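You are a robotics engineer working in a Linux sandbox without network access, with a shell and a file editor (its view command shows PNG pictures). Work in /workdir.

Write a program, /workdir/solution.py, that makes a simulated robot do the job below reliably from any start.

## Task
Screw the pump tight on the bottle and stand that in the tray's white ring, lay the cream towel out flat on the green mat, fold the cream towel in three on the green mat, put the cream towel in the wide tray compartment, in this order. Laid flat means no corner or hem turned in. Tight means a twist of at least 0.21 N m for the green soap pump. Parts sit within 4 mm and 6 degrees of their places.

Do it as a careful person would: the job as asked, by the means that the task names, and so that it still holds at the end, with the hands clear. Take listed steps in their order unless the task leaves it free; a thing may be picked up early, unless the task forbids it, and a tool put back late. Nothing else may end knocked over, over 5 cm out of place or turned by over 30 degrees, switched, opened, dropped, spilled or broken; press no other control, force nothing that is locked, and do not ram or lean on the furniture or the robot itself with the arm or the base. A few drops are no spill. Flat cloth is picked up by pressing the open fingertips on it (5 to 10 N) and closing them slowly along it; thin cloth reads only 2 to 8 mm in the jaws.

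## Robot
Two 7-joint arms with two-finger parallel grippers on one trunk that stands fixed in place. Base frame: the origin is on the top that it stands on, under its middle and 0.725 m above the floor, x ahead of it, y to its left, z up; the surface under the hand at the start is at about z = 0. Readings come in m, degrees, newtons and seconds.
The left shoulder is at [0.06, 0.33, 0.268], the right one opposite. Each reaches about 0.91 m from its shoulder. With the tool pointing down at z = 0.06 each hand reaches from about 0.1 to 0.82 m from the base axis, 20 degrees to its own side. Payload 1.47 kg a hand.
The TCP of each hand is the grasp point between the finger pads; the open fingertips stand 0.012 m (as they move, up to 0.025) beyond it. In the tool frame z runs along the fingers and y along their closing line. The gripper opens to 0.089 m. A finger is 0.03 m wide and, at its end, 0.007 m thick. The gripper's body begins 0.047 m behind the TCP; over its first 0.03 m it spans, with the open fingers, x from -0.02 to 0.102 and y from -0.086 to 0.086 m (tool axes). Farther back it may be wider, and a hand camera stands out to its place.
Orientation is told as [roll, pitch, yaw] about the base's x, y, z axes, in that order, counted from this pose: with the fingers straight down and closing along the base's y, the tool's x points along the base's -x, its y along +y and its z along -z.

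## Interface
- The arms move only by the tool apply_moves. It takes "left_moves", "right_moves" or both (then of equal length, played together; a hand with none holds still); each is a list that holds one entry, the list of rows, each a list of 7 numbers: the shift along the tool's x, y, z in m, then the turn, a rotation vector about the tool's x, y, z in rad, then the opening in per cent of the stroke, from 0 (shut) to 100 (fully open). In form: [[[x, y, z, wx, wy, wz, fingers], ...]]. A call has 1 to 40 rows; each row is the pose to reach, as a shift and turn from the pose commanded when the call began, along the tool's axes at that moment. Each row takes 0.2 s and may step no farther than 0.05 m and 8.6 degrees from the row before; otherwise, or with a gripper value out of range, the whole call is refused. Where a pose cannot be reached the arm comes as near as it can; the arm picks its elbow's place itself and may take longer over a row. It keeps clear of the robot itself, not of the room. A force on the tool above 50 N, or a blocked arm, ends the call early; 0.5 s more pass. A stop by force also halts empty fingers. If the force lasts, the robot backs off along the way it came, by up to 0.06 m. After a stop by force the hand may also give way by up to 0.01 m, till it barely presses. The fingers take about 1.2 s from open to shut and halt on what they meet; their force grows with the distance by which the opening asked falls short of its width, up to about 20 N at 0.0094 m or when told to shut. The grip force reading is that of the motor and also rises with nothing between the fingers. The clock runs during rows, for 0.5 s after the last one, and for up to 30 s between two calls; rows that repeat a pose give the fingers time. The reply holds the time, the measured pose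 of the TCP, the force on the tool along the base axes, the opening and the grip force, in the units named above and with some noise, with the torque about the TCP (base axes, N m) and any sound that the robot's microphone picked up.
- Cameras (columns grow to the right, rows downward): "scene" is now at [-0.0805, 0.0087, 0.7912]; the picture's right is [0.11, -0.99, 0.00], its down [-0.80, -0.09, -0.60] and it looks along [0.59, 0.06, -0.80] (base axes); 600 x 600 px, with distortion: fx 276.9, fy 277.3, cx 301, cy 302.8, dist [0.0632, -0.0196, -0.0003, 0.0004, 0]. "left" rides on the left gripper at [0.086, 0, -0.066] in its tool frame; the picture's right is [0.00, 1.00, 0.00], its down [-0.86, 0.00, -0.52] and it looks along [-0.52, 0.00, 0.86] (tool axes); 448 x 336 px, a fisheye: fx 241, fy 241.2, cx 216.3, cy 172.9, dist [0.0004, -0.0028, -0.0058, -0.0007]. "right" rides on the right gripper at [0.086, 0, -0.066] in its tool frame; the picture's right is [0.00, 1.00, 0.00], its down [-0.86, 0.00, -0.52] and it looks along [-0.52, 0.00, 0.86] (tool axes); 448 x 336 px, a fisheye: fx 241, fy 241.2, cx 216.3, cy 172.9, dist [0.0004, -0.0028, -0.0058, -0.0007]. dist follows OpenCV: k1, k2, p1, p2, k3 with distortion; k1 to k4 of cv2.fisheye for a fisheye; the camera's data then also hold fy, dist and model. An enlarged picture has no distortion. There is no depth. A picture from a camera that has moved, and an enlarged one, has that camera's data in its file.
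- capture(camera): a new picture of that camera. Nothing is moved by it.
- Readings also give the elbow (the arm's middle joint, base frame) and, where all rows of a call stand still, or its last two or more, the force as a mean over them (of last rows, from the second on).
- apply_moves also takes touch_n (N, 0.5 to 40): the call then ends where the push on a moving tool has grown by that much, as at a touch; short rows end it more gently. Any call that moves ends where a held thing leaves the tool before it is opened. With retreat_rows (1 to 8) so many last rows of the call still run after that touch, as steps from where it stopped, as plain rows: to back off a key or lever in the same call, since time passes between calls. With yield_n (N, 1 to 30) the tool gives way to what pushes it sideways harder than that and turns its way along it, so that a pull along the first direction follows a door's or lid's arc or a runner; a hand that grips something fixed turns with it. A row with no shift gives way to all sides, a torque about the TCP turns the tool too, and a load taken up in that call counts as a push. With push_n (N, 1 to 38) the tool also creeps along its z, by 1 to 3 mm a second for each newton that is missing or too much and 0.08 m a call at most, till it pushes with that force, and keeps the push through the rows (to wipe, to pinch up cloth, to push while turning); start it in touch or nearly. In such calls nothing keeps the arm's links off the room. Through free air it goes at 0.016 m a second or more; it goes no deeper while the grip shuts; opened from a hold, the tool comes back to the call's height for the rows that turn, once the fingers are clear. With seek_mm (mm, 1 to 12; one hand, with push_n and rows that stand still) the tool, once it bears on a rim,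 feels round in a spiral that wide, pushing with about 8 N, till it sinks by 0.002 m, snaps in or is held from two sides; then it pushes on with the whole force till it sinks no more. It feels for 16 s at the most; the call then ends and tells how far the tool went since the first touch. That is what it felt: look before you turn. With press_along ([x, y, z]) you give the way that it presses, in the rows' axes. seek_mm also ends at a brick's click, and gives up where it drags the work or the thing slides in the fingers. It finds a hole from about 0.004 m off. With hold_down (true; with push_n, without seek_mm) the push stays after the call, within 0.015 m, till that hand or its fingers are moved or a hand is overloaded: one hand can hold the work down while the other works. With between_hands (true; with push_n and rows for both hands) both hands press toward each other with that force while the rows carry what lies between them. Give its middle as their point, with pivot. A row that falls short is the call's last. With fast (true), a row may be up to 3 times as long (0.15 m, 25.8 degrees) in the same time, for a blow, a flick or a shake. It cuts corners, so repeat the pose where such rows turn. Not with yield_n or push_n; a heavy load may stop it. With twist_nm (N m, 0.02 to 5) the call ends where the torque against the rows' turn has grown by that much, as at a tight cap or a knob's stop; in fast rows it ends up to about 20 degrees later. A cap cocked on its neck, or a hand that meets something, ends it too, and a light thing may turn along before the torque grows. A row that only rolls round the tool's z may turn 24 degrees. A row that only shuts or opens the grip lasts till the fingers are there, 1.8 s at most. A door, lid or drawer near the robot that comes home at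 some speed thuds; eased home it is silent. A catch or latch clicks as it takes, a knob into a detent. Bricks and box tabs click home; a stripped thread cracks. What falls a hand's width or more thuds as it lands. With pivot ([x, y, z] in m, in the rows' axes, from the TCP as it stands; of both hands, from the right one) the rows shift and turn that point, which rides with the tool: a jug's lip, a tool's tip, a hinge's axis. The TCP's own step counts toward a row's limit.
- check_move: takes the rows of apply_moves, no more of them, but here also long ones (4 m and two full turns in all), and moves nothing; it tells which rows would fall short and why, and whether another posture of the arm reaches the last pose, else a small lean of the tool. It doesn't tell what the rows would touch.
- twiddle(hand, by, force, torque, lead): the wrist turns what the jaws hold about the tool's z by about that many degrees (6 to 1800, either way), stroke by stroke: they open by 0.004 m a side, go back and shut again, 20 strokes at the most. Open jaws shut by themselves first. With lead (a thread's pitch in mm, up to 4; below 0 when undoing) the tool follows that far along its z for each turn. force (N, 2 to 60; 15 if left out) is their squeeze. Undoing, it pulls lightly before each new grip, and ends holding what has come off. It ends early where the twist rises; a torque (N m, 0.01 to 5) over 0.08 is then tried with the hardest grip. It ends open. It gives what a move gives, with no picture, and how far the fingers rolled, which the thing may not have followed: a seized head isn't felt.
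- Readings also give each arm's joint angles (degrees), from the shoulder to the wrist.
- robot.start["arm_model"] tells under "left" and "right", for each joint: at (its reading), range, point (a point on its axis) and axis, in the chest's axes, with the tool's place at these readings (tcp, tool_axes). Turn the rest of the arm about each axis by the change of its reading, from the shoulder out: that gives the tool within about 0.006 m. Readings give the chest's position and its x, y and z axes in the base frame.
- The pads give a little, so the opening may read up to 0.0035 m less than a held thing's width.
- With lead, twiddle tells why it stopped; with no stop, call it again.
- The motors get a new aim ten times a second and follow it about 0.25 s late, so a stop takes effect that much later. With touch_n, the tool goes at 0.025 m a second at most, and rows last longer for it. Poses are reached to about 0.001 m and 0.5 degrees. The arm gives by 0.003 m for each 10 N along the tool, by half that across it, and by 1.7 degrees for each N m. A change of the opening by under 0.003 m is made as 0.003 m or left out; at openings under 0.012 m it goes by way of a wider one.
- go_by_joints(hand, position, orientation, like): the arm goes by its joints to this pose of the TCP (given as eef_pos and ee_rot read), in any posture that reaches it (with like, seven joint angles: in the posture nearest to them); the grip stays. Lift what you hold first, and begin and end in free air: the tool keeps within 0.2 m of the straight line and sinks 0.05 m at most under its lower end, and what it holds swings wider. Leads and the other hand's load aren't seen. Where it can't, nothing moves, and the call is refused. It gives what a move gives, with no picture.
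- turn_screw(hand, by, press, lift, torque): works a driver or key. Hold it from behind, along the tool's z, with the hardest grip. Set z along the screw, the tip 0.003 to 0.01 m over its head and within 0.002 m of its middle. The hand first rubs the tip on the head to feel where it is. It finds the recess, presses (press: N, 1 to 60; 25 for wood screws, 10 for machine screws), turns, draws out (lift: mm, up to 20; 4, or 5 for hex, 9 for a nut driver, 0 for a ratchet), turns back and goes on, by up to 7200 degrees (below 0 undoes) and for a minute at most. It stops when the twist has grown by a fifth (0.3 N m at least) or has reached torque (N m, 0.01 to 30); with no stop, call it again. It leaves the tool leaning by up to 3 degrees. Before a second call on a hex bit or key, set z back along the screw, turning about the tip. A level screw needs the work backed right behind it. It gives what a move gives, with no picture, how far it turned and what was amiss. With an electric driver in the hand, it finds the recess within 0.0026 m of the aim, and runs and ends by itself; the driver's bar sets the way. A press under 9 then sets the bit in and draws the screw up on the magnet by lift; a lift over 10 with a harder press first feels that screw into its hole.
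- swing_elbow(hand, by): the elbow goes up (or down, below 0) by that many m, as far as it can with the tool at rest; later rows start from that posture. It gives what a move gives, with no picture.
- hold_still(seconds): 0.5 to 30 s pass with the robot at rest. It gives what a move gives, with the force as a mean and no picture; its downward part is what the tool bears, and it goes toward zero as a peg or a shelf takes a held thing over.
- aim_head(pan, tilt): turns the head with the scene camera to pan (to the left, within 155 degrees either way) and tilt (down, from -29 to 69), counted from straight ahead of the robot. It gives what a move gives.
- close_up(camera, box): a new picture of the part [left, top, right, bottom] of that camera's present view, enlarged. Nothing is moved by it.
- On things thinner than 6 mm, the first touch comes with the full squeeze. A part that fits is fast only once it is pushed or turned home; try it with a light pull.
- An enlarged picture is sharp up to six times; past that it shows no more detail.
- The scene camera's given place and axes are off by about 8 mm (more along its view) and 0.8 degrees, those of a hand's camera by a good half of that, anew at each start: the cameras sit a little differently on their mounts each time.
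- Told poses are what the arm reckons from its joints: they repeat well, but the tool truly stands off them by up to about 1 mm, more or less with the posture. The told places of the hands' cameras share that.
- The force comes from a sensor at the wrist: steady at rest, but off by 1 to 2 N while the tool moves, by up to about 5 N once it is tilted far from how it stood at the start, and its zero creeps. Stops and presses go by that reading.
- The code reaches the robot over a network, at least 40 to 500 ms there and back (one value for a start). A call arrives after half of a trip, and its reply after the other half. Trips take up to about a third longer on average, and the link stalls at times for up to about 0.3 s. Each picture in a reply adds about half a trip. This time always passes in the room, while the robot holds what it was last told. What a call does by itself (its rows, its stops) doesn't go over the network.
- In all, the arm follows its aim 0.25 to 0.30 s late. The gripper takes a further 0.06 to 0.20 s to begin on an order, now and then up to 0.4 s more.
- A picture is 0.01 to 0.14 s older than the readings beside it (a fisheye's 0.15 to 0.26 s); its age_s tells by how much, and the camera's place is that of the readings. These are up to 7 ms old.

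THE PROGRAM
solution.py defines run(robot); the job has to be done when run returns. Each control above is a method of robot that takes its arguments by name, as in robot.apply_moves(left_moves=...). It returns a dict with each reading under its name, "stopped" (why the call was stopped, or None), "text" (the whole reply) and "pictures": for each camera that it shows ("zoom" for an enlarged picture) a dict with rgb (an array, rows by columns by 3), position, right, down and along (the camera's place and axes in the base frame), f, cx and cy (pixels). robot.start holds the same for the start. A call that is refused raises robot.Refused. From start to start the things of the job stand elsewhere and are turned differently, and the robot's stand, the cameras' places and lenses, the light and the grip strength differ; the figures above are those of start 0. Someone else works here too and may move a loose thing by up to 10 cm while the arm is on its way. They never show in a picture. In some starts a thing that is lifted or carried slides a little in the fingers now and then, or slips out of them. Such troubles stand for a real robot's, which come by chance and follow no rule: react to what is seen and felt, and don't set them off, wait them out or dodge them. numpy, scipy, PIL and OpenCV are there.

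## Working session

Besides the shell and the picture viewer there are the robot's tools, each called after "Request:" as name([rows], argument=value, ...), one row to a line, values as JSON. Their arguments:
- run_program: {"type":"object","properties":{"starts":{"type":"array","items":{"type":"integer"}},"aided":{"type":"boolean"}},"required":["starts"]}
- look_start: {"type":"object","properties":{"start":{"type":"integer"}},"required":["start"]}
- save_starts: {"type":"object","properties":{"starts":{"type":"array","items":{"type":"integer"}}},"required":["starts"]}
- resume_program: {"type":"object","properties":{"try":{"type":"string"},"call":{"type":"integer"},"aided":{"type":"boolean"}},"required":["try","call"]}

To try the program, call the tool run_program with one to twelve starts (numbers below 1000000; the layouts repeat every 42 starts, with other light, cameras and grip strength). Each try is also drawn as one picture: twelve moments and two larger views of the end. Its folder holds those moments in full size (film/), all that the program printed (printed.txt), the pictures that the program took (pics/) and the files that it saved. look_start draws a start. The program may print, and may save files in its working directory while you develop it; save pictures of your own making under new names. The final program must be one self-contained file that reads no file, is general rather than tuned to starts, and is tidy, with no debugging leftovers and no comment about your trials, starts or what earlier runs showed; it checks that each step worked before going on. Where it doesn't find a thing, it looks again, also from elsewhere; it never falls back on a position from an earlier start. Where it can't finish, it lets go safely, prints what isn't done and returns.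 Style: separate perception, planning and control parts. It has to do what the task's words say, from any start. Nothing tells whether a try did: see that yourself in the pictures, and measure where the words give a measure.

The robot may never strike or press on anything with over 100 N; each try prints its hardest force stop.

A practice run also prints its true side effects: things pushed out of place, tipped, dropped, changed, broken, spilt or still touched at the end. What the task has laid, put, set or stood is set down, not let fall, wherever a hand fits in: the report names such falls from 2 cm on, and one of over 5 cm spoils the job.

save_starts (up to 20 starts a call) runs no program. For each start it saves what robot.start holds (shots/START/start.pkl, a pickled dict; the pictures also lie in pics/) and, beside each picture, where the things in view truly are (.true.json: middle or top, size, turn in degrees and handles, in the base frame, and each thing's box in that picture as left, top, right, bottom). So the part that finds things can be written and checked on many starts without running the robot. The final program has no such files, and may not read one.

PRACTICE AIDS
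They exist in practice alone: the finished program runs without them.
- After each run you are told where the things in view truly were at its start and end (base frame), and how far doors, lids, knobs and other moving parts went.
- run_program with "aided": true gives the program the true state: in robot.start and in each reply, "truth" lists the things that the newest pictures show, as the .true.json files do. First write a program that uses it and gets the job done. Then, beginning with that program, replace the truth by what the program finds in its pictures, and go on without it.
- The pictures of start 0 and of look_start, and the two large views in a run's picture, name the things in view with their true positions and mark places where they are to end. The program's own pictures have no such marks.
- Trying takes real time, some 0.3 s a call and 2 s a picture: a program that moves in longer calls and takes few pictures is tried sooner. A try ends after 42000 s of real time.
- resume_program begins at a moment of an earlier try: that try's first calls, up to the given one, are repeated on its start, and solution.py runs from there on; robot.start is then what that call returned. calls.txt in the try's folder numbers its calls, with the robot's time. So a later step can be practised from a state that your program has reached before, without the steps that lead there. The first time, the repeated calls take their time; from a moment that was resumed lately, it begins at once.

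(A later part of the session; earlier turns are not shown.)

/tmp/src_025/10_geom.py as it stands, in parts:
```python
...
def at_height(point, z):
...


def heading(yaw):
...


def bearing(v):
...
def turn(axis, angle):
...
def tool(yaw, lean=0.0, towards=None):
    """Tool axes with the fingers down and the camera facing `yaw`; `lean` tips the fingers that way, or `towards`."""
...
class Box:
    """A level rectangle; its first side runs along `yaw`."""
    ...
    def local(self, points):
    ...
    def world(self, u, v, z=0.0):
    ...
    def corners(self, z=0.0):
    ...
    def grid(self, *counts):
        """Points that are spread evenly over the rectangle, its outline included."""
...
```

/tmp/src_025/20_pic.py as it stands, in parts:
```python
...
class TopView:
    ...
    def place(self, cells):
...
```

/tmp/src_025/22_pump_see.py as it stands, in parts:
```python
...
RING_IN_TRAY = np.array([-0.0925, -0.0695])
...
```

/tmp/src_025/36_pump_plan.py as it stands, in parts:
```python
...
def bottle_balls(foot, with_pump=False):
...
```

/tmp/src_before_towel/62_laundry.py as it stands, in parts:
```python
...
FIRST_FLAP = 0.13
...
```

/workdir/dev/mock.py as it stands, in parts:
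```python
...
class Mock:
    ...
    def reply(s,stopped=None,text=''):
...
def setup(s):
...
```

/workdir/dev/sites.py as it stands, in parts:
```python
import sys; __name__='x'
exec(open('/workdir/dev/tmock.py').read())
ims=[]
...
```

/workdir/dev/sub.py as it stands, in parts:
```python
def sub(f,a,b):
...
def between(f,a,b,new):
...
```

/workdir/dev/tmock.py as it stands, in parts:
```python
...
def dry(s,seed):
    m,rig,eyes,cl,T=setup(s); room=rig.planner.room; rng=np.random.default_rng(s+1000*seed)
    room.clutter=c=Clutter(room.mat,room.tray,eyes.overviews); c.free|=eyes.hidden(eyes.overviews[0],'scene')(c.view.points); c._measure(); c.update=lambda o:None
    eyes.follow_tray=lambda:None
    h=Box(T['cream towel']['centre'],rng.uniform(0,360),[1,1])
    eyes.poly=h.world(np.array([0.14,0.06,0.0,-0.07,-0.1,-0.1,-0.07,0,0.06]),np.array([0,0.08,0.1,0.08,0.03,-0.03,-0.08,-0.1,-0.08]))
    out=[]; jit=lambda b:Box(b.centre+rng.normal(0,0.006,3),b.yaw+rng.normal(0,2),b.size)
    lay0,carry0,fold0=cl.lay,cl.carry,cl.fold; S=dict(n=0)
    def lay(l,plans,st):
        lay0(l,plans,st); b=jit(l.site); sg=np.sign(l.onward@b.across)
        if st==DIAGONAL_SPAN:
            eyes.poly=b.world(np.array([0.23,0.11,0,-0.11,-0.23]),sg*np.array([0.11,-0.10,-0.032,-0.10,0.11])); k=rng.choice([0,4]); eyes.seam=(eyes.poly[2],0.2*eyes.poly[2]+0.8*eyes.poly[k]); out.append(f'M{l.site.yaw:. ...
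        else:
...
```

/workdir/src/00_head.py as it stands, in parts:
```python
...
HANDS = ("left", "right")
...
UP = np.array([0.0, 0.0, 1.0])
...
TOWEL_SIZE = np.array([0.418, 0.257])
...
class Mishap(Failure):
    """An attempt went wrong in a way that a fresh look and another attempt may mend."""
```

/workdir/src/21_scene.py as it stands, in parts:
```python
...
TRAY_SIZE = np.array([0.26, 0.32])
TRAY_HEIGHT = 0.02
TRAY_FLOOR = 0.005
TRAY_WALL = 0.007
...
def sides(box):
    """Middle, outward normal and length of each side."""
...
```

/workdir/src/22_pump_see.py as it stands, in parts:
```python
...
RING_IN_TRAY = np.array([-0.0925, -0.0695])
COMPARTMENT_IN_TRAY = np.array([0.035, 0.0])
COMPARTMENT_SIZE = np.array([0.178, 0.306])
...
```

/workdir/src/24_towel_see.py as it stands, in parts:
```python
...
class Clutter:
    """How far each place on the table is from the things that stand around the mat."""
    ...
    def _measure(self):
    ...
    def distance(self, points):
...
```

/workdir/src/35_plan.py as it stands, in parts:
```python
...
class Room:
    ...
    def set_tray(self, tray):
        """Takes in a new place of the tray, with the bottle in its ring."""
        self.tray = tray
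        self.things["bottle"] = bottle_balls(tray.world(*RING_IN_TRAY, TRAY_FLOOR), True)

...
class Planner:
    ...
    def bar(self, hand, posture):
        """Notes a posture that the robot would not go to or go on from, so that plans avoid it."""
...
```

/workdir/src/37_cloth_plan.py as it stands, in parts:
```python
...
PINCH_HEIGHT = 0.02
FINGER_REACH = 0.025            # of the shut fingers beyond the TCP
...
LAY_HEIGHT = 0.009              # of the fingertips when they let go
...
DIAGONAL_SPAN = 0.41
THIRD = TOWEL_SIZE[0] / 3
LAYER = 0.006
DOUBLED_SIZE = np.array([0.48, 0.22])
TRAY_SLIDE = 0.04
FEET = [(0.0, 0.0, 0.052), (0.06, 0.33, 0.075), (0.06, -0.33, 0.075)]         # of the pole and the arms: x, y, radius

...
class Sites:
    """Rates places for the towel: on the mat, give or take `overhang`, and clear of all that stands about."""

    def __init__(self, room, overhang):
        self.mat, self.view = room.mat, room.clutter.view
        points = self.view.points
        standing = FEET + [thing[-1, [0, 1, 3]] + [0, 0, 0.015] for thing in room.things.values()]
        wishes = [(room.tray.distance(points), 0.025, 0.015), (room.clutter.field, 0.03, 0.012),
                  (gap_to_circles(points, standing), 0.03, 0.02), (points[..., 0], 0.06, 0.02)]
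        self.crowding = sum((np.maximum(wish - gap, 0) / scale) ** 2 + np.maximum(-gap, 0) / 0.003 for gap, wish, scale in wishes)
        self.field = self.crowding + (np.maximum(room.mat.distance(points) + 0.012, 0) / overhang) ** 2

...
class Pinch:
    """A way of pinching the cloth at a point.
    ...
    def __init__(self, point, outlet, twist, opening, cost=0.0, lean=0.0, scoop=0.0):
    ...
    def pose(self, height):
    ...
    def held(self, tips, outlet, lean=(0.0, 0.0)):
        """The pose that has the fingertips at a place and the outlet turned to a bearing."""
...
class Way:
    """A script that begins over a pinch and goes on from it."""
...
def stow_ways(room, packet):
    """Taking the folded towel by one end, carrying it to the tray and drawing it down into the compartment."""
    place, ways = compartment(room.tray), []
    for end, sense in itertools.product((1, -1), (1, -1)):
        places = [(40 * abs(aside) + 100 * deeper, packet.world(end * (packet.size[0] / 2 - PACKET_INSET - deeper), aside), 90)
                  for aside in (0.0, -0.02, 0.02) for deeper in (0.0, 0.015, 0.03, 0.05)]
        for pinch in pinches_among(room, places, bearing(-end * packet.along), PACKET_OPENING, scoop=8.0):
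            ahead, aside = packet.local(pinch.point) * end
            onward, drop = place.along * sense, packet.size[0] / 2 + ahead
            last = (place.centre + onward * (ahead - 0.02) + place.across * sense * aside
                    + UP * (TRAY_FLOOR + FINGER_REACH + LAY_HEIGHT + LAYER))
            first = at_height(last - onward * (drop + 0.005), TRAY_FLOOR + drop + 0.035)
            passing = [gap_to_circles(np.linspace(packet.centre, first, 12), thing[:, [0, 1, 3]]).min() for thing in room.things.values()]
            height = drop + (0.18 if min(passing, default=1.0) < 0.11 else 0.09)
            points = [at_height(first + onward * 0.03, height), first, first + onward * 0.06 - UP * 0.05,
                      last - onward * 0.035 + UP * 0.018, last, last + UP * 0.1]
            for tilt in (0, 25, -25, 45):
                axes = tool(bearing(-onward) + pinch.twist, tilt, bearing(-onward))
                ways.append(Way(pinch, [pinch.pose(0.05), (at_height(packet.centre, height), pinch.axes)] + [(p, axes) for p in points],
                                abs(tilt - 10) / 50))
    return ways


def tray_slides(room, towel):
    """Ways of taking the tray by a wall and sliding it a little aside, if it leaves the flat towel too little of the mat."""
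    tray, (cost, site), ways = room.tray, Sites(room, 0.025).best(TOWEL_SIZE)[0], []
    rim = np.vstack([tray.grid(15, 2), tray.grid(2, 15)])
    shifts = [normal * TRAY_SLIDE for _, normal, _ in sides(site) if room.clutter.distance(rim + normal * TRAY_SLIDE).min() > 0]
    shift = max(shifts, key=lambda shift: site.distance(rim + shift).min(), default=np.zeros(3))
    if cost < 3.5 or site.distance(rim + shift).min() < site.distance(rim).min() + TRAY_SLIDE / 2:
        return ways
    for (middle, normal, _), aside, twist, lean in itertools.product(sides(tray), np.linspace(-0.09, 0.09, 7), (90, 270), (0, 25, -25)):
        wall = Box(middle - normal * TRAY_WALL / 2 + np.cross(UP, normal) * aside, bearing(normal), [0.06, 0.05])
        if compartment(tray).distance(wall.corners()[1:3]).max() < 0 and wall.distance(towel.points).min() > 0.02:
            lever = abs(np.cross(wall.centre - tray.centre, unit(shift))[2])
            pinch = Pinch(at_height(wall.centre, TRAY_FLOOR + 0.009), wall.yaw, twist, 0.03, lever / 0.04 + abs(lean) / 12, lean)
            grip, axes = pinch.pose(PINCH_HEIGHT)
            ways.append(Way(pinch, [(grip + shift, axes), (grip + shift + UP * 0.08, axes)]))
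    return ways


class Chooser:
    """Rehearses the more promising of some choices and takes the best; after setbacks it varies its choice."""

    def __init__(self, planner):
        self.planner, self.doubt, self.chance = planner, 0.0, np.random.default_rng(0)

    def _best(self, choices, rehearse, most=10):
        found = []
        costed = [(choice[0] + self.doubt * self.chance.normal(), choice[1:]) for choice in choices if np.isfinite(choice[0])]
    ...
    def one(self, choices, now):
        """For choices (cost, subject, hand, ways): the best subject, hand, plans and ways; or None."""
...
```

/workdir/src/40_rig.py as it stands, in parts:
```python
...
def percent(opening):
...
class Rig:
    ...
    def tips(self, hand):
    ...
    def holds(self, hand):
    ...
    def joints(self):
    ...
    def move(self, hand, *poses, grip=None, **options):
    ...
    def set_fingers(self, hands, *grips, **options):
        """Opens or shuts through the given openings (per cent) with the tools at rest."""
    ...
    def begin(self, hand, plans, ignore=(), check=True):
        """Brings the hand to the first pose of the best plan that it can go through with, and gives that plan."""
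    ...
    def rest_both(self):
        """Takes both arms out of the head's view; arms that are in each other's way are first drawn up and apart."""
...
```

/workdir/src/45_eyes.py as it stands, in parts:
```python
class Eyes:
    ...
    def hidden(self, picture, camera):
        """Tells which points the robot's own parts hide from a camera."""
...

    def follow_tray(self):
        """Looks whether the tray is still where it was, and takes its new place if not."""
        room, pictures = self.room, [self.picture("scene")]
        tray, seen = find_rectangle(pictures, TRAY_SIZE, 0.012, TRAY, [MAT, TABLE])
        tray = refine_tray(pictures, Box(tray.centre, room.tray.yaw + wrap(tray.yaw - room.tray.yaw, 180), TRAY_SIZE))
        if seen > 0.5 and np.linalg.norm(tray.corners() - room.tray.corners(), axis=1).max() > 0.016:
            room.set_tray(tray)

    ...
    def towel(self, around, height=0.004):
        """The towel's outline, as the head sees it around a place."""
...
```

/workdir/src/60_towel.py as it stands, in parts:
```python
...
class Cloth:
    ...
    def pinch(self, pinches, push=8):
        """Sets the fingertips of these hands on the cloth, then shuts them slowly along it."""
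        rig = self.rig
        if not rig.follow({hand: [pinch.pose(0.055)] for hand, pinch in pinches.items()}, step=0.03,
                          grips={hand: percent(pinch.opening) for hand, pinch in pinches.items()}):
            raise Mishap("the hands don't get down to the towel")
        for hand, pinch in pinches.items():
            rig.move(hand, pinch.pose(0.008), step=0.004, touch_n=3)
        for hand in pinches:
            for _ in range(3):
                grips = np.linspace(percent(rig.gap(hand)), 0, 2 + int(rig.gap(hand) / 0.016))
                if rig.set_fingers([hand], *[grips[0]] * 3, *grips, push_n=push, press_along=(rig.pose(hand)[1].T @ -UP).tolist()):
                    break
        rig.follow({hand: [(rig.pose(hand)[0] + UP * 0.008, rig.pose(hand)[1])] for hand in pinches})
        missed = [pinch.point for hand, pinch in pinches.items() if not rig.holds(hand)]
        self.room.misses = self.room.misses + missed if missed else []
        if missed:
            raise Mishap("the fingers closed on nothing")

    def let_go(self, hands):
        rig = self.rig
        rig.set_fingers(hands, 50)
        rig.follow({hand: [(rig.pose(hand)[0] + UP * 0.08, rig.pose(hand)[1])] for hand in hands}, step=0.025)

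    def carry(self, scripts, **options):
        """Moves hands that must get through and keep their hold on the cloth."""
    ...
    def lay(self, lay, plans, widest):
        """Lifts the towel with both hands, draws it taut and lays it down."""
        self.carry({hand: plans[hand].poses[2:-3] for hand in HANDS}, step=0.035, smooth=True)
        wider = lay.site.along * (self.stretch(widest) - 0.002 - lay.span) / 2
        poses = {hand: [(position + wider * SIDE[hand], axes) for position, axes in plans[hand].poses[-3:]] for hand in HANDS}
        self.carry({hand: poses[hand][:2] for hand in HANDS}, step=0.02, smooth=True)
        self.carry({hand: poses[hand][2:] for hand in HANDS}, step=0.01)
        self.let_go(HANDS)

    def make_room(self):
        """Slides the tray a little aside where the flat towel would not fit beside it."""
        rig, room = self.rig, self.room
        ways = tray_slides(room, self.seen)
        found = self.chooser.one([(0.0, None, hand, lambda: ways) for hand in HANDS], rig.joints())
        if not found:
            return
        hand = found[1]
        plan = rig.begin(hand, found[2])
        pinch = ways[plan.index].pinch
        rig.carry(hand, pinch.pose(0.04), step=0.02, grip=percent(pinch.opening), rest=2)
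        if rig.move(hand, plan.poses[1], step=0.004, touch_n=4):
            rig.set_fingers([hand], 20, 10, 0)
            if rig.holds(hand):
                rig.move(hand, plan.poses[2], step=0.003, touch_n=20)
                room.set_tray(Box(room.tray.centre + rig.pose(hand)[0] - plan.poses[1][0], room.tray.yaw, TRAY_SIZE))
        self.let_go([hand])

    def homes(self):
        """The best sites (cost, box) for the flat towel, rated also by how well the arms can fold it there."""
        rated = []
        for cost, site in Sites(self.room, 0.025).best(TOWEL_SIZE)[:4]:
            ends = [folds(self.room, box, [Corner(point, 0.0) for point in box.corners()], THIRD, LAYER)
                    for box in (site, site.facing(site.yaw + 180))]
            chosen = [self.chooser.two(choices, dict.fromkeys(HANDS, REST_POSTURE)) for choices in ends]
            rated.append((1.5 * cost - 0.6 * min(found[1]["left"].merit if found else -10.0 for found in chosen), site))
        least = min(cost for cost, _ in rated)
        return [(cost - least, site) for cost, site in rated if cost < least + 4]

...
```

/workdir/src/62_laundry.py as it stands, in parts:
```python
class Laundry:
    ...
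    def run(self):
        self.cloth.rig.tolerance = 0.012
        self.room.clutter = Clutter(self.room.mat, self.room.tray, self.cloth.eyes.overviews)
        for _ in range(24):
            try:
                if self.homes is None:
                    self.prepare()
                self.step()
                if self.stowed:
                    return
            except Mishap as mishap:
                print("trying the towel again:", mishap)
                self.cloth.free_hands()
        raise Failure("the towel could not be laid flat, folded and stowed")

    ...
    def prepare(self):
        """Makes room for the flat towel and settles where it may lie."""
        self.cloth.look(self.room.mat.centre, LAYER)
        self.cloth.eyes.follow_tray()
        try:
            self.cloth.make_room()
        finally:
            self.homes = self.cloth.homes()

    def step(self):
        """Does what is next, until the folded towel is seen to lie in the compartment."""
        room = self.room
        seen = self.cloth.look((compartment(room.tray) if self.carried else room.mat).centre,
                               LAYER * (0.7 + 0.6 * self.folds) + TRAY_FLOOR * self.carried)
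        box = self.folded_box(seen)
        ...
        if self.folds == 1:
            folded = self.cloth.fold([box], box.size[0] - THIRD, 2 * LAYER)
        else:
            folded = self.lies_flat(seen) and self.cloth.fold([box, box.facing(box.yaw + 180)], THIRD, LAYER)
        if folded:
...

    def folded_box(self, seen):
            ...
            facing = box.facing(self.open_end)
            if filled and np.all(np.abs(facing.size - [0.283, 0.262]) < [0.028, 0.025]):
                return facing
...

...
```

```bash
cd /workdir && cat > dev/shift.py <<'E'
exec(open('/workdir/dev/mock.py').read())
import time,copy,warnings; warnings.filterwarnings('ignore')
ROOMY=TOWEL_SIZE+[0.02,0.06]
for s in map(int,sys.argv[1:]):
    m,rig,eyes,cl,T=setup(s); room=rig.planner.room
    room.clutter=c=Clutter(room.mat,room.tray,eyes.overviews); c.free|=eyes.hidden(eyes.overviews[0],'scene')(c.view.points); c._measure()
    tray=room.tray; t=time.time(); away=bearing(tray.centre-room.mat.centre); out=[]
    def rate(b):
        r=copy.copy(room); r.things={}; r.set_tray(b); S=Sites(r,0.025); return S.best(ROOMY)[0][0],S.best(TOWEL_SIZE)[0]
    c0,(k0,b0)=rate(tray)
    for d,a in itertools.product((0,-10,10,-20,20),(-60,-30,0,30,60)):
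        b=Box(tray.centre+heading(away+a)*0.033,tray.yaw+d,tray.size)
        if c.distance(np.vstack([b.grid(15,2),b.grid(2,15)])).min()>0: out.append((*rate(b),d,a))
    best=[min([o for o in out if abs(o[2])==d],key=lambda o:o[0],default=None) for d in (0,10,20)]
    print(s,f'yaw {tray.yaw:.0f} away {away:.0f} roomy {c0:.1f} plain {k0:.1f} x{b0.centre[0]:.3f} yaw{b0.yaw:.0f} |',' | '.join(f'{o[2]} a{o[3]} {o[0]:.1f} {o[1][0]:.1f} x{o[1][1].centre[0]:.3f} yaw{o[1][1].yaw:.0f}' for o in best if o),f'{time.time()-t:.0f}s',flush=True)
E
export OMP_NUM_THREADS=1 OPENBLAS_NUM_THREADS=1; python3 dev/shift.py 1 3 5 7 10 15 17 19 0  > /tmp/a.txt 2>&1 & python3 dev/shift.py 23 24 27 35 36 41 13 38 11 > /tmp/b.txt 2>&1; wait; cat /tmp/a.txt /tmp/b.txt
```

```text
1 yaw -104 away -14 roomy 5.9 plain 1.8 x0.214 yaw90 | 0 a0 3.6 1.7 x0.242 yaw90 | 10 a30 3.4 1.6 x0.255 yaw90 | 20 a30 3.4 1.6 x0.258 yaw90 5s
3 yaw -179 away -14 roomy 5.2 plain 1.8 x0.224 yaw90 | 0 a0 3.5 1.6 x0.255 yaw90 | 10 a0 3.7 1.7 x0.236 yaw90 | -20 a0 5.6 1.8 x0.211 yaw90 6s
5 yaw -122 away -24 roomy 20.6 plain 4.5 x0.183 yaw84 | 0 a0 10.7 2.8 x0.189 yaw90 | 10 a30 9.1 2.2 x0.192 yaw90 | 20 a0 7.3 1.9 x0.202 yaw90 6s
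7 yaw 109 away -19 roomy 8.6 plain 1.9 x0.208 yaw90 | 0 a60 4.0 1.7 x0.233 yaw90 | -10 a30 3.5 1.6 x0.255 yaw90 | -20 a30 3.4 1.6 x0.261 yaw90 5s
10 yaw -100 away 13 roomy 15.8 plain 2.0 x0.196 yaw90 | 0 a0 4.8 1.8 x0.227 yaw90 | 10 a-30 3.8 1.7 x0.236 yaw90 | 20 a0 4.8 1.8 x0.227 yaw90 6s
15 yaw 126 away -18 roomy 10.2 plain 2.0 x0.196 yaw90 | 0 a-30 5.7 1.8 x0.217 yaw90 | -10 a60 4.8 1.8 x0.227 yaw90 | -20 a30 3.6 1.7 x0.246 yaw90 4s
17 yaw -116 away -29 roomy 39.0 plain 11.4 x0.183 yaw75 | 0 a30 22.2 5.8 x0.202 yaw75 | 10 a30 18.8 4.5 x0.183 yaw84 | 20 a30 20.4 3.6 x0.189 yaw84 6s
19 yaw -50 away -26 roomy 42.8 plain 14.8 x0.177 yaw75 | 0 a0 26.6 7.7 x0.196 yaw75 | 10 a0 22.1 5.8 x0.202 yaw75 | 20 a0 16.8 5.0 x0.183 yaw84 6s
0 yaw 77 away -61 roomy 3.1 plain 1.4 x0.385 yaw0 | 0 a-30 1.6 0.6 x0.435 yaw90 | 10 a-30 0.7 0.3 x0.410 yaw90 | 20 a-30 0.3 0.3 x0.366 yaw90 6s
23 yaw -176 away -17 roomy 3.8 plain 1.7 x0.236 yaw90 | 0 a30 3.3 1.6 x0.271 yaw90 | -10 a0 3.3 1.6 x0.261 yaw90 | -20 a0 3.8 1.7 x0.239 yaw90 6s
24 yaw -2 away -37 roomy 17.5 plain 2.9 x0.189 yaw90 | 0 a30 6.7 1.9 x0.205 yaw90 | -10 a30 7.3 1.9 x0.205 yaw90 | -20 a0 8.7 2.0 x0.196 yaw90 6s
27 yaw -30 away -22 roomy 19.7 plain 4.7 x0.180 yaw84 | 0 a0 10.7 3.1 x0.186 yaw90 | 10 a30 8.4 2.1 x0.192 yaw90 | 20 a0 6.3 1.8 x0.211 yaw90 6s
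35 yaw 74 away -3 roomy 6.2 plain 1.8 x0.217 yaw90 | 0 a30 3.6 1.7 x0.246 yaw90 | 10 a0 3.4 1.6 x0.261 yaw90 | 20 a0 3.3 1.6 x0.264 yaw90 4s
36 yaw 32 away -16 roomy 36.0 plain 11.1 x0.171 yaw84 | 0 a0 21.8 3.6 x0.183 yaw90 | -10 a0 18.1 2.5 x0.189 yaw90 | -20 a30 11.4 1.9 x0.205 yaw90 6s
41 yaw -17 away 10 roomy 15.6 plain 2.1 x0.192 yaw90 | 0 a0 5.5 1.8 x0.224 yaw90 | 10 a0 3.7 1.7 x0.242 yaw90 | 20 a-30 3.6 1.6 x0.246 yaw90 6s
13 yaw -1 away 172 roomy 3.0 plain 0.8 x0.561 yaw0 | 0 a0 0.4 0.3 x0.536 yaw0 | 10 a0 1.3 0.5 x0.542 yaw6 | 20 a0 3.0 1.2 x0.567 yaw0 6s
38 yaw 75 away 163 roomy 3.6 plain 1.9 x0.589 yaw90 | 0 a30 3.3 1.7 x0.558 yaw90 | 10 a30 3.3 1.6 x0.545 yaw90 | 20 a30 3.3 1.6 x0.542 yaw90 6s
11 yaw 171 away -177 roomy 5.6 plain 1.5 x0.526 yaw90 | 0 a0 4.0 1.3 x0.567 yaw0 | 10 a0 3.4 0.8 x0.561 yaw0 | 20 a0 3.3 1.1 x0.554 yaw6 7s
```

```bash
cd /workdir && rm -rf /tmp/src_025b && cp -r src /tmp/src_025b && grep -n "bottle_balls\|set_tray" src/*.py && python3 - <<'E'
exec(open('/workdir/dev/sub.py').read())
P='src/37_cloth_plan.py'
sub(P,'''TRAY_SLIDE = 0.04
''','''FIRST_FLAP = TOWEL_SIZE[0] / 3 - 0.01         # the rest of a third goes into the crease
TRAY_SLIDE = 0.036              # how far the tray may be moved out of the way
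TRAY_TURN = 22.0
''')
sub(P,'''THIRD = TOWEL_SIZE[0] / 3
LAYER''','LAYER')
sub(P,'''    def __init__(self, room, overhang):
        self.mat, self.view = room.mat, room.clutter.view
        points = self.view.points
        standing = FEET + [thing[-1, [0, 1, 3]] + [0, 0, 0.015] for thing in room.things.values()]
        wishes = [(room.tray.distance(points), 0.025, 0.015),''','''    def __init__(self, room, overhang, tray=None):
        self.mat, self.view = room.mat, room.clutter.view
        points, tray = self.view.points, tray or room.tray
        standing = FEET + [(*tray.world(*RING_IN_TRAY)[:2], 0.045)]
        wishes = [(tray.distance(points), 0.025, 0.015),''')
between(P,'def tray_slides(','class Chooser','''def roomier_tray(room):
    """A place close by for the tray that leaves the flat towel much more of the mat, or None."""
    def cost(tray):
        return Sites(room, 0.025, tray).best(TOWEL_SIZE + [0.02, 0.06])[0][0]
    least, best, away = cost(room.tray) - 3.5, None, bearing(room.tray.centre - room.mat.centre)
    for share, aside in itertools.product((0, 0.5, -0.5, 1, -1), (0, 30, -30, 60, -60)) if least > 3 else ():
        tray = Box(room.tray.centre + heading(away + aside) * TRAY_SLIDE, room.tray.yaw + share * TRAY_TURN, TRAY_SIZE)
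        if room.clutter.distance(tray.grid(15, 15)).min() > 0:
            least, best = min((least, best), (cost(tray) + abs(share), tray), key=lambda option: option[0])
    return best


def tray_slides(room, goal, towel):
    """Ways of taking the tray by a wall and sliding it to a goal; the best ones need no twist from the fingers."""
    tray, ways = room.tray, []
    shift, spin = goal.centre - tray.centre, goal.yaw - tray.yaw
    torque = 0.16 ** 2 * np.radians(spin)           # of the friction under the tray, if its force equals the shift
    for (middle, normal, length), aside, twist, lean in itertools.product(sides(tray), np.linspace(-1, 1, 9), (90, 270), (0, 25, -25)):
        wall = Box(middle - normal * TRAY_WALL / 2 + np.cross(UP, normal) * aside * (length / 2 - 0.038), bearing(normal), [0.06, 0.05])
        if np.all(np.abs(tray.local(wall.centre)[0] - DIVIDER_IN_TRAY) > 0.028) and wall.distance(towel.points).min() > 0.02:
            twisting = abs(torque - np.cross(wall.centre - tray.centre, shift)[2]) / np.hypot(np.linalg.norm(shift), torque / 0.16)
            pinch = Pinch(at_height(wall.centre, TRAY_FLOOR + 0.009), wall.yaw, twist, 0.03, twisting / 0.03 + abs(lean) / 12, lean)
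            grip, axes = pinch.pose(PINCH_HEIGHT)
            end, axes = goal.world(*tray.local(grip), grip[2]), turn(UP, spin) @ axes
            ways.append(Way(pinch, [(end, axes), (end + UP * 0.08, axes)]))
    return ways


''')
sub(P,'np.all(np.abs(tray.local(wall.centre)[0] - DIVIDER_IN_TRAY) > 0.028)','abs(tray.local(wall.centre)[0] - DIVIDER_IN_TRAY) > 0.028')
sub('src/22_pump_see.py','COMPARTMENT_IN_TRAY =','DIVIDER_IN_TRAY = -0.0575\nCOMPARTMENT_IN_TRAY =')
# stowing: by the fingertips
sub(P,'''            last = (place.centre + onward * (ahead - 0.02) + place.across * sense * aside
                    + UP * (TRAY_FLOOR + FINGER_REACH + LAY_HEIGHT + LAYER))
            first = at_height(last - onward * (drop + 0.005), TRAY_FLOOR + drop + 0.035)''','''            last = place.centre + onward * (ahead - 0.019) + place.across * sense * aside + UP * (TRAY_FLOOR + LAY_HEIGHT + LAYER)
            first = at_height(last - onward * (drop + 0.005), TRAY_FLOOR + drop + 0.01)''')
sub(P,'''            height = drop + (0.18 if min(passing, default=1.0) < 0.11 else 0.09)
            points = [at_height(first + onward * 0.03, height), first,''','''            height = drop + (0.155 if min(passing, default=1.0) < 0.095 else 0.065)
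            points = [at_height(first + onward * 0.03, height), first,''')
sub(P,'''                axes = tool(bearing(-onward) + pinch.twist, tilt, bearing(-onward))
                ways.append(Way(pinch, [pinch.pose(0.05), (at_height(packet.centre, height), pinch.axes)] + [(p, axes) for p in points],
                                abs(tilt - 10) / 50))''','''                ways.append(Way(pinch, [pinch.pose(0.05), (at_height(packet.centre, height + FINGER_REACH), pinch.axes)]
                                + [pinch.held(p, bearing(-onward), (tilt, bearing(-onward))) for p in points], abs(tilt - 10) / 50))''')
sub('src/35_plan.py','''        """Takes in a new place of the tray, with the bottle in its ring."""
        self.tray = tray
        self.things["bottle"] = bottle_balls(tray.world(*RING_IN_TRAY, TRAY_FLOOR), True)''','''        """Takes in a new place of the tray; the bottle in its ring gets a wide berth."""
        self.tray = tray
        self.things["bottle"] = bottle_balls(tray.world(*RING_IN_TRAY, TRAY_FLOOR), True) + np.outer([0, 0, 0, 1], [0, 0, 0.006, 0.018])''')
T='src/60_towel.py'
between(T,'    def make_room(self):','    def homes(self):','''    def slide_tray(self, goal):
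        """Takes the tray by a wall, slides it towards a goal and looks where it is; False if it wasn't taken."""
        rig = self.rig
        ways = tray_slides(self.room, goal, self.seen)
        found = self.chooser.one([(0.0, None, hand, lambda: ways) for hand in HANDS], rig.joints())
        if not found:
            return False
        hand, taken = found[1], False
        plan = rig.begin(hand, found[2])
        pinch = ways[plan.index].pinch
        rig.carry(hand, pinch.pose(0.04), step=0.02, grip=percent(pinch.opening), rest=2)
        if rig.move(hand, plan.poses[1], step=0.004, touch_n=4):
            rig.set_fingers([hand], 20, 10, 0)
            taken = rig.holds(hand)
        if taken:
            rig.move(hand, plan.poses[2], step=0.004, step_angle=1.5, touch_n=20)
        self.let_go([hand], 35)
        rig.rest_both()
        self.eyes.follow_tray(0.0)
        return taken

    def make_room(self):
        """Moves the tray a little aside where the flat towel would hardly fit beside it, and back where that was too far."""
        room = self.room
        home, goal = room.tray, roomier_tray(room)
        for _ in range(3):
            if not (goal and self.slide_tray(goal)) or np.linalg.norm(room.tray.centre - home.centre) < TRAY_SLIDE + 0.005:
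                return
            goal = Box(goal.centre, room.tray.yaw, TRAY_SIZE)

''')
sub(T,'''    def let_go(self, hands):
        rig = self.rig
        rig.set_fingers(hands, 50)''','''    def let_go(self, hands, grip=50):
        rig = self.rig
        rig.set_fingers(hands, grip)''')
sub(T,'''            rig.move(hand, pinch.pose(0.008), step=0.004, touch_n=3)
''','''            rig.move(hand, pinch.pose(0.008), step=0.004, touch_n=3)
            if "out of reach" in rig.reply["text"] and rig.tips(hand)[2] > pinch.point[2] + 0.016:
                rig.planner.bar(hand, rig.joints()[hand])
                self.room.misses = self.room.misses + [pinch.point]
                raise Mishap(f"the {hand} hand doesn't get down to the towel")
''')
sub(T,'''        self.carry({hand: poses[hand][2:] for hand in HANDS}, step=0.01)
''','''        by_tray = {hand: self.room.tray.distance(poses[hand][2][0] + poses[hand][2][1][:, 2] * FINGER_REACH) < 0.036 for hand in HANDS}
        self.carry({hand: [(poses[hand][2][0] + UP * TRAY_HEIGHT * by_tray[hand], poses[hand][2][1])] for hand in HANDS}, step=0.01)
''')
sub(T,'box.corners()], THIRD, LAYER)','box.corners()], FIRST_FLAP, LAYER)')
L='src/62_laundry.py'
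sub(L,'box.size[0] - THIRD, 2 * LAYER','box.size[0] / 2, 2 * LAYER')
sub(L,'180)], THIRD, LAYER)','180)], FIRST_FLAP, LAYER)')
sub(L,'[0.283, 0.262]) < [0.028, 0.025]','[0.279, 0.262]) < [0.025, 0.025]')
sub(L,'for _ in range(24):','for _ in range(40):')
sub('src/45_eyes.py','def follow_tray(self):','def follow_tray(self, tolerance=0.016):')
sub('src/45_eyes.py','axis=1).max() > 0.016:','axis=1).max() > tolerance:')
E
cat src/*.py > /tmp/s.py; python3 dev/undef.py /tmp/s.py; sed -n '/def stand_in_ring/,$p' src/50_pump.py
```

```text
src/35_plan.py:13:    def set_tray(self, tray):
src/35_plan.py:16:        self.things["bottle"] = bottle_balls(tray.world(*RING_IN_TRAY, TRAY_FLOOR), True)
src/36_pump_plan.py:37:def bottle_balls(foot, with_pump=False):
src/45_eyes.py:156:            room.set_tray(tray)
src/50_pump.py:96:        self.room.things["bottle"] = bottle_balls(self.foot)
src/50_pump.py:250:            self.room.things["bottle"] = bottle_balls(self.foot)
src/50_pump.py:257:        self.room.things["bottle"] = bottle_balls(pump.collar - UP * COLLAR_ON_THREAD, True)
src/50_pump.py:336:        self.room.things["bottle"] = bottle_balls(pump.collar - UP * COLLAR_SEATED, True)
src/50_pump.py:380:        self.room.things["bottle"] = bottle_balls(self.ring, True)
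src/60_towel.py:94:                room.set_tray(Box(room.tray.centre + rig.pose(hand)[0] - plan.poses[1][0], room.tray.yaw, TRAY_SIZE))
    def stand_in_ring(self, hand):
        """Takes the bottle from the holding hand and lowers it into the ring."""
        rig, holder = self.rig, OTHER[hand]
        self.held.collar[:2] = 0.0
        pose = rig.pose(hand)
        pump = self.held.pump(pose)
        grip = ring_grip(self.planner, hand, pose, pump, self.ring, rig.joints())
        if not np.allclose(grip[1], pose[1]):
            rig.set_fingers([hand], 55)
            rig.carry(hand, grip, step_angle=5)
            rig.set_fingers([hand], 0)
            self.held = Held(rig.pose(hand), pump)
            self.held.collar[1] = 0.0
        self.withdraw(holder)
        self.room.things["bottle"] = bottle_balls(pump.collar - UP * COLLAR_SEATED, True)
        rig.rest(holder)
        del self.room.things["bottle"]
        for _ in range(3):
            scripts = ring_scripts(self.held, self.ring)
            plans = self.planner.one(hand, [[rig.pose(hand)] + s for s in scripts], rig.joints(), from_here=True,
                                     costs=[abs(wrap(bearing(s[0][1][:, 0]) - bearing(rig.pose(hand)[1][:, 0]))) / 200 for s in scripts])
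            plan = plans[0] if plans else rig.begin(hand, self.planner.one(hand, scripts, rig.joints()))
            look, above = scripts[plan.index][:2]
            self.last_seen = self.ring
            rig.carry(hand, look, step=0.025, rest=2)
            ring = self.eyes.ring_near(hand, self.ring, 0.02)
            if ring is None:
                self.find_ring()
                continue
            self.ring = ring
            rig.carry(hand, self.held.upright(ring + UP * 0.12, above[1]), step=0.02)
            if self.feel_into_ring(hand, above[1]):
                return self.leave_in_ring(hand)
            rig.carry(hand, above, step=0.02)
        raise Mishap("the bottle does not go into the ring")

    def feel_into_ring(self, hand, axes):
        """Feels for the height of the ring's rim, then presses round about until the bottle sinks in."""
        expected, misses = self.ring + UP * (COLLAR_SEATED + 0.01), []
        rim = at_height(expected, self.press(hand, axes, expected + self.room.tray.across * 0.012, 0.008, 3.0)[2])
        for _ in range(12 if abs(rim[2] - expected[2]) < 0.008 else 0):
            offset = self.press(hand, axes, rim + next_probe(misses, 0.004)) - rim
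            if offset[2] < -0.006:
                return True
            misses.append((offset, 0.0025))
        return False

    def leave_in_ring(self, hand):
        """Lets go, and looks whether the bottle stands upright in the ring."""
        rig, views = self.rig, []
        pump = Pump(self.ring + UP * COLLAR_SEATED, np.eye(3))
        rig.set_fingers([hand], 45, 100)
        for rise in (0.035, 0.04):
            rig.carry(hand, (rig.pose(hand)[0] + UP * rise, rig.pose(hand)[1]), step=0.025, rest=1)
            views.append(self.eyes.pump_view(hand, pump))
        seen = self.upright_pump(views, pump.collar)
        if seen.match < 0.6 or np.linalg.norm((seen.collar - pump.collar)[:2]) > 0.007:
            raise Mishap("the bottle does not stand in the ring")
        self.room.things["bottle"] = bottle_balls(self.ring, True)

Traceback (most recent call last):
  File "<stdin>", line 3, in <module>
  File "<string>", line 2, in sub
FileNotFoundError: [Errno 2] No such file or directory: '/workdir/src/src/37_cloth_plan.py'
```

```bash
cd /workdir && python3 - <<'E'
exec(open('/workdir/dev/sub.py').read())
P='37_cloth_plan.py'
sub(P,'''TRAY_SLIDE = 0.04
''','''FIRST_FLAP = TOWEL_SIZE[0] / 3 - 0.01         # the rest of a third goes into the crease
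TRAY_SLIDE = 0.036              # how far the tray may be moved out of the way
TRAY_TURN = 22.0
''')
sub(P,'''THIRD = TOWEL_SIZE[0] / 3
LAYER''','LAYER')
sub(P,'''    def __init__(self, room, overhang):
        self.mat, self.view = room.mat, room.clutter.view
        points = self.view.points
        standing = FEET + [thing[-1, [0, 1, 3]] + [0, 0, 0.015] for thing in room.things.values()]
        wishes = [(room.tray.distance(points), 0.025, 0.015),''','''    def __init__(self, room, overhang, tray=None):
        self.mat, self.view = room.mat, room.clutter.view
        points, tray = self.view.points, tray or room.tray
        standing = FEET + [(*tray.world(*RING_IN_TRAY)[:2], 0.045)]
        wishes = [(tray.distance(points), 0.025, 0.015),''')
between(P,'def tray_slides(','class Chooser','''def roomier_tray(room):
    """A place close by for the tray that leaves the flat towel much more of the mat, or None."""
    def cost(tray):
        return Sites(room, 0.025, tray).best(TOWEL_SIZE + [0.02, 0.06])[0][0]
    least, best, away = cost(room.tray) - 3.5, None, bearing(room.tray.centre - room.mat.centre)
    for share, aside in itertools.product((0, 0.5, -0.5, 1, -1), (0, 30, -30, 60, -60)) if least > 3 else ():
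        tray = Box(room.tray.centre + heading(away + aside) * TRAY_SLIDE, room.tray.yaw + share * TRAY_TURN, TRAY_SIZE)
        if room.clutter.distance(tray.grid(15, 15)).min() > 0:
            least, best = min((least, best), (cost(tray) + abs(share), tray), key=lambda option: option[0])
    return best


def tray_slides(room, goal, towel):
    """Ways of taking the tray by a wall and sliding it to a goal; the best ones need no twist from the fingers."""
    tray, ways = room.tray, []
    shift, spin = goal.centre - tray.centre, goal.yaw - tray.yaw
    torque = 0.16 ** 2 * np.radians(spin)           # of the friction under the tray, if its force equals the shift
    for (middle, normal, length), aside, twist, lean in itertools.product(sides(tray), np.linspace(-1, 1, 9), (90, 270), (0, 25, -25)):
        wall = Box(middle - normal * TRAY_WALL / 2 + np.cross(UP, normal) * aside * (length / 2 - 0.038), bearing(normal), [0.06, 0.05])
        if abs(tray.local(wall.centre)[0] - DIVIDER_IN_TRAY) > 0.028 and wall.distance(towel.points).min() > 0.02:
            twisting = abs(torque - np.cross(wall.centre - tray.centre, shift)[2]) / np.hypot(np.linalg.norm(shift), torque / 0.16)
            pinch = Pinch(at_height(wall.centre, TRAY_FLOOR + 0.009), wall.yaw, twist, 0.03, twisting / 0.03 + abs(lean) / 12, lean)
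            grip, axes = pinch.pose(PINCH_HEIGHT)
            end, axes = goal.world(*tray.local(grip), grip[2]), turn(UP, spin) @ axes
            ways.append(Way(pinch, [(end, axes), (end + UP * 0.08, axes)]))
    return ways


''')
sub('22_pump_see.py','COMPARTMENT_IN_TRAY =','DIVIDER_IN_TRAY = -0.0575\nCOMPARTMENT_IN_TRAY =')
sub(P,'''            last = (place.centre + onward * (ahead - 0.02) + place.across * sense * aside
                    + UP * (TRAY_FLOOR + FINGER_REACH + LAY_HEIGHT + LAYER))
            first = at_height(last - onward * (drop + 0.005), TRAY_FLOOR + drop + 0.035)''','''            last = place.centre + onward * (ahead - 0.019) + place.across * sense * aside + UP * (TRAY_FLOOR + LAY_HEIGHT + LAYER)
            first = at_height(last - onward * (drop + 0.005), TRAY_FLOOR + drop + 0.01)''')
sub(P,'''            height = drop + (0.18 if min(passing, default=1.0) < 0.11 else 0.09)
''','''            height = drop + (0.155 if min(passing, default=1.0) < 0.095 else 0.065)
''')
sub(P,'''                axes = tool(bearing(-onward) + pinch.twist, tilt, bearing(-onward))
                ways.append(Way(pinch, [pinch.pose(0.05), (at_height(packet.centre, height), pinch.axes)] + [(p, axes) for p in points],
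                                abs(tilt - 10) / 50))''','''                ways.append(Way(pinch, [pinch.pose(0.05), (at_height(packet.centre, height + FINGER_REACH), pinch.axes)]
                                + [pinch.held(p, bearing(-onward), (tilt, bearing(-onward))) for p in points], abs(tilt - 10) / 50))''')
sub('35_plan.py','''        """Takes in a new place of the tray, with the bottle in its ring."""
        self.tray = tray
        self.things["bottle"] = bottle_balls(tray.world(*RING_IN_TRAY, TRAY_FLOOR), True)''','''        """Takes in a new place of the tray; the bottle in its ring gets a wide berth."""
        self.tray = tray
        self.things["bottle"] = bottle_balls(tray.world(*RING_IN_TRAY, TRAY_FLOOR), True)
        self.things["bottle"][2:, 3] += [0.006, 0.018]''')
T='60_towel.py'
between(T,'    def make_room(self):','    def homes(self):','''    def slide_tray(self, goal):
        """Takes the tray by a wall, slides it towards a goal and looks where it is; False if it wasn't taken."""
        rig = self.rig
        ways = tray_slides(self.room, goal, self.seen)
        found = self.chooser.one([(0.0, None, hand, lambda: ways) for hand in HANDS], rig.joints())
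        if not found:
            return False
        hand, taken = found[1], False
        plan = rig.begin(hand, found[2])
        pinch = ways[plan.index].pinch
        rig.carry(hand, pinch.pose(0.04), step=0.02, grip=percent(pinch.opening), rest=2)
        if rig.move(hand, plan.poses[1], step=0.004, touch_n=4):
            rig.set_fingers([hand], 20, 10, 0)
            taken = rig.holds(hand)
        if taken:
            rig.move(hand, plan.poses[2], step=0.004, step_angle=1.5, touch_n=20)
        self.let_go([hand], 35)
        rig.rest_both()
        self.eyes.follow_tray(0.0)
        return taken

    def make_room(self):
        """Moves the tray a little aside where the flat towel would hardly fit beside it, and back where that was too far."""
        room = self.room
        home, goal = room.tray, roomier_tray(room)
        for _ in range(3):
            if not (goal and self.slide_tray(goal)) or np.linalg.norm(room.tray.centre - home.centre) < TRAY_SLIDE + 0.005:
                return
            goal = Box(goal.centre, room.tray.yaw, TRAY_SIZE)

''')
sub(T,'''    def let_go(self, hands):
        rig = self.rig
        rig.set_fingers(hands, 50)''','''    def let_go(self, hands, grip=50):
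        rig = self.rig
        rig.set_fingers(hands, grip)''')
sub(T,'''            rig.move(hand, pinch.pose(0.008), step=0.004, touch_n=3)
''','''            rig.move(hand, pinch.pose(0.008), step=0.004, touch_n=3)
            if "out of reach" in rig.reply["text"] and rig.tips(hand)[2] > pinch.point[2] + 0.016:
                rig.planner.bar(hand, rig.joints()[hand])
                self.room.misses = self.room.misses + [pinch.point]
                raise Mishap(f"the {hand} hand doesn't get down to the towel")
''')
sub(T,'''        self.carry({hand: poses[hand][2:] for hand in HANDS}, step=0.01)
''','''        by_tray = {hand: self.room.tray.distance(poses[hand][2][0] + poses[hand][2][1][:, 2] * FINGER_REACH) < 0.036 for hand in HANDS}
        self.carry({hand: [(poses[hand][2][0] + UP * TRAY_HEIGHT * by_tray[hand], poses[hand][2][1])] for hand in HANDS}, step=0.01)
''')
sub(T,'box.corners()], THIRD, LAYER)','box.corners()], FIRST_FLAP, LAYER)')
L='62_laundry.py'
sub(L,'box.size[0] - THIRD, 2 * LAYER','box.size[0] / 2, 2 * LAYER')
sub(L,'180)], THIRD, LAYER)','180)], FIRST_FLAP, LAYER)')
sub(L,'[0.283, 0.262]) < [0.028, 0.025]','[0.279, 0.262]) < [0.025, 0.025]')
sub(L,'for _ in range(24):','for _ in range(40):')
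sub(L,'''        self.cloth.eyes.follow_tray()
        try:''','''        self.cloth.eyes.follow_tray(0.0)
        try:''')
sub('45_eyes.py','def follow_tray(self):','def follow_tray(self, tolerance=0.016):')
sub('45_eyes.py','axis=1).max() > 0.016:','axis=1).max() > tolerance:')
E
cat src/*.py > /tmp/s.py; python3 dev/undef.py /tmp/s.py
python3 - <<'E'
s=open('/workdir/dev/tmock.py').read()
s=s.replace("    eyes.follow_tray=lambda:None\n","""    G={}
    def ft(*a): room.set_tray(G.pop('g',room.tray))
    eyes.follow_tray=ft; st0=cl.slide_tray
    def slide(goal):
        G['g']=goal; n=m.n; r=st0(goal); out.append(f'slide{r} {goal.yaw-t0.yaw:.0f}'); return r
    cl.slide_tray=slide
""")
open('/workdir/dev/tmock.py','w').write(s)
E
dev/tm.sh 0 1 3 5 7 10 15 17 19 23 24 27 35 36 41 11 13 38 0 2 12
```

```text
0 t=255 cpu=11.7 prep10s c1.4 trail-r M90 L(121>0 m8.4) s(88>90 m6.2 off9 tr17 cl147) fold180 fold360 stow stowed
1 t=248 cpu=5.1 prep5s c1.8 trail-r M90 L(124>90 m8.1) L(90>90 m8.8 off9 tr14 cl221) fold270 fold90 stow stowed
2 t=247 cpu=13.5 prep14s c1.2 trail-l M0 L(35>0 m9.9) s(89>90 m9.8 off9 tr26 cl138) fold178 fold358 stow stowed
3 t=246 cpu=8.7 prep4s c1.8 trail-r M90 L(57>90 m9.5) L(97>90 m8.8 off9 tr22 cl216) fold269 fold89 stow stowed
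5 t=266 cpu=5.6 slideTrue 22 prep10s c4.5 SLID[ 0.033 -0.014] c1.9 trail-r M90 L(60>90 m8.8) L(93>90 m9.2 off9 tr26 cl151) fold273 fold93 stow stowed
7 t=268 cpu=5.0 slideTrue 0 prep9s c1.9 SLID[0.027 0.024] c1.7 trail-r M90 L(57>90 m9.7) L(95>90 m10.0 off9 tr14 cl216) fold268 fold88 stow stowed
10 t=265 cpu=10.2 slideTrue 11 prep8s c2.0 SLID[ 0.034 -0.011] c1.7 trail-r M90 L(58>90 m8.1) L(89>90 m8.1 off9 tr22 cl221) fold90 fold270 stow stowed
11 t=243 cpu=6.0 prep8s c1.5 trail-l M90 L(121>90 m10.5) L(87>90 m10.7 off9 tr17 cl30) fold270 fold90 stow stowed
12 t=269 cpu=10.6 prep9s c1.3 trail-l M0 L(35>180 m8.8) s(92>90 m10.3 off9 tr33 cl105) fold180 fold0 stow stowed
13 t=244 cpu=7.7 prep9s c0.8 trail-r M90 L(61>90 m10.9) L(91>90 m10.9 off9 tr27 cl99) fold272 fold92 stow stowed
15 t=267 cpu=5.6 slideTrue -22 prep9s c2.0 SLID[0.035 0.008] c1.6 trail-r M90 L(123>90 m10.0) L(92>90 m10.4 off9 tr15 cl195) fold89 fold269 stow stowed
17 t=309 cpu=9.6 slideTrue 11 prep8s c11.4 SLID[0.036 0.001] c4.0 trail-l M84 L(48>84 m8.6) L(83>84 m7.8 off24 tr13 cl189) NOFOLD L(80>84 m5.6 off24 tr13 cl189) fold267 fold87 stow stowed
19 t=278 cpu=11.2 slideTrue 22 prep10s c14.8 SLID[ 0.032 -0.016] c4.3 trail-l M84 L(117>60 m2.8) s(151>174 m7.4 off24 tr11 cl116) fold263 fold83 stow stowed
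23 t=247 cpu=4.8 prep3s c1.7 trail-r M90 L(123>90 m8.3) L(99>90 m10.1 off9 tr20 cl216) fold273 fold93 stow stowed
24 t=210 cpu=8.7 slideTrue 0 prep13s c2.9 SLID[ 0.036 -0.005] c1.8 trail-l M90 L(121>90 m7.1) L(81>90 m9.3 off9 tr24 cl221) fold269 FAIL the arms can't be taken out of the way
27 t=492 cpu=16.4 slideTrue 22 prep9s c4.7 SLID[0.036 0.005] c1.8 trail-r M90 L(124>60 m7.6) L(57>90 m2.7 off9 tr24 cl216) NOFOLD L(90>90 m7.0 off9 tr24 cl216) NOFOLD L(91>90 m5.9 off9 tr24 cl216) NOFOLD L(90>90 m6.1 off9 tr24 cl216) NOFOLD trail-r M90 L(58>60 m7.5 off70 tr2 cl155) fold238 fold58 stow stowed
35 t=259 cpu=7.3 prep4s c1.8 trail-l M90 L(125>90 m9.6) L(91>90 m10.1 off9 tr13 cl221) fold270 fold90 stow stowed
36 t=702 cpu=15.3 slideTrue -22 prep9s c11.1 SLID[0.035 0.008] c1.9 trail-r M90 trail-l M90 trail-r M90 trail-r M90 trail-l M90 trail-r M90 trail-l M90 trail-r M90 trail-r M90 trail-l M90 trail-l M90 trail-r M90 UNFINISHED
38 t=249 cpu=8.0 prep5s c1.9 trail-l M90 L(59>90 m10.3) L(93>90 m9.8 off9 tr14 cl83) fold269 fold89 stow stowed
41 t=268 cpu=10.0 slideTrue 11 prep9s c2.1 SLID[0.035 0.006] c1.7 trail-l M90 L(56>90 m9.2) L(88>90 m10.4 off9 tr21 cl216) fold269 fold89 stow stowed
```

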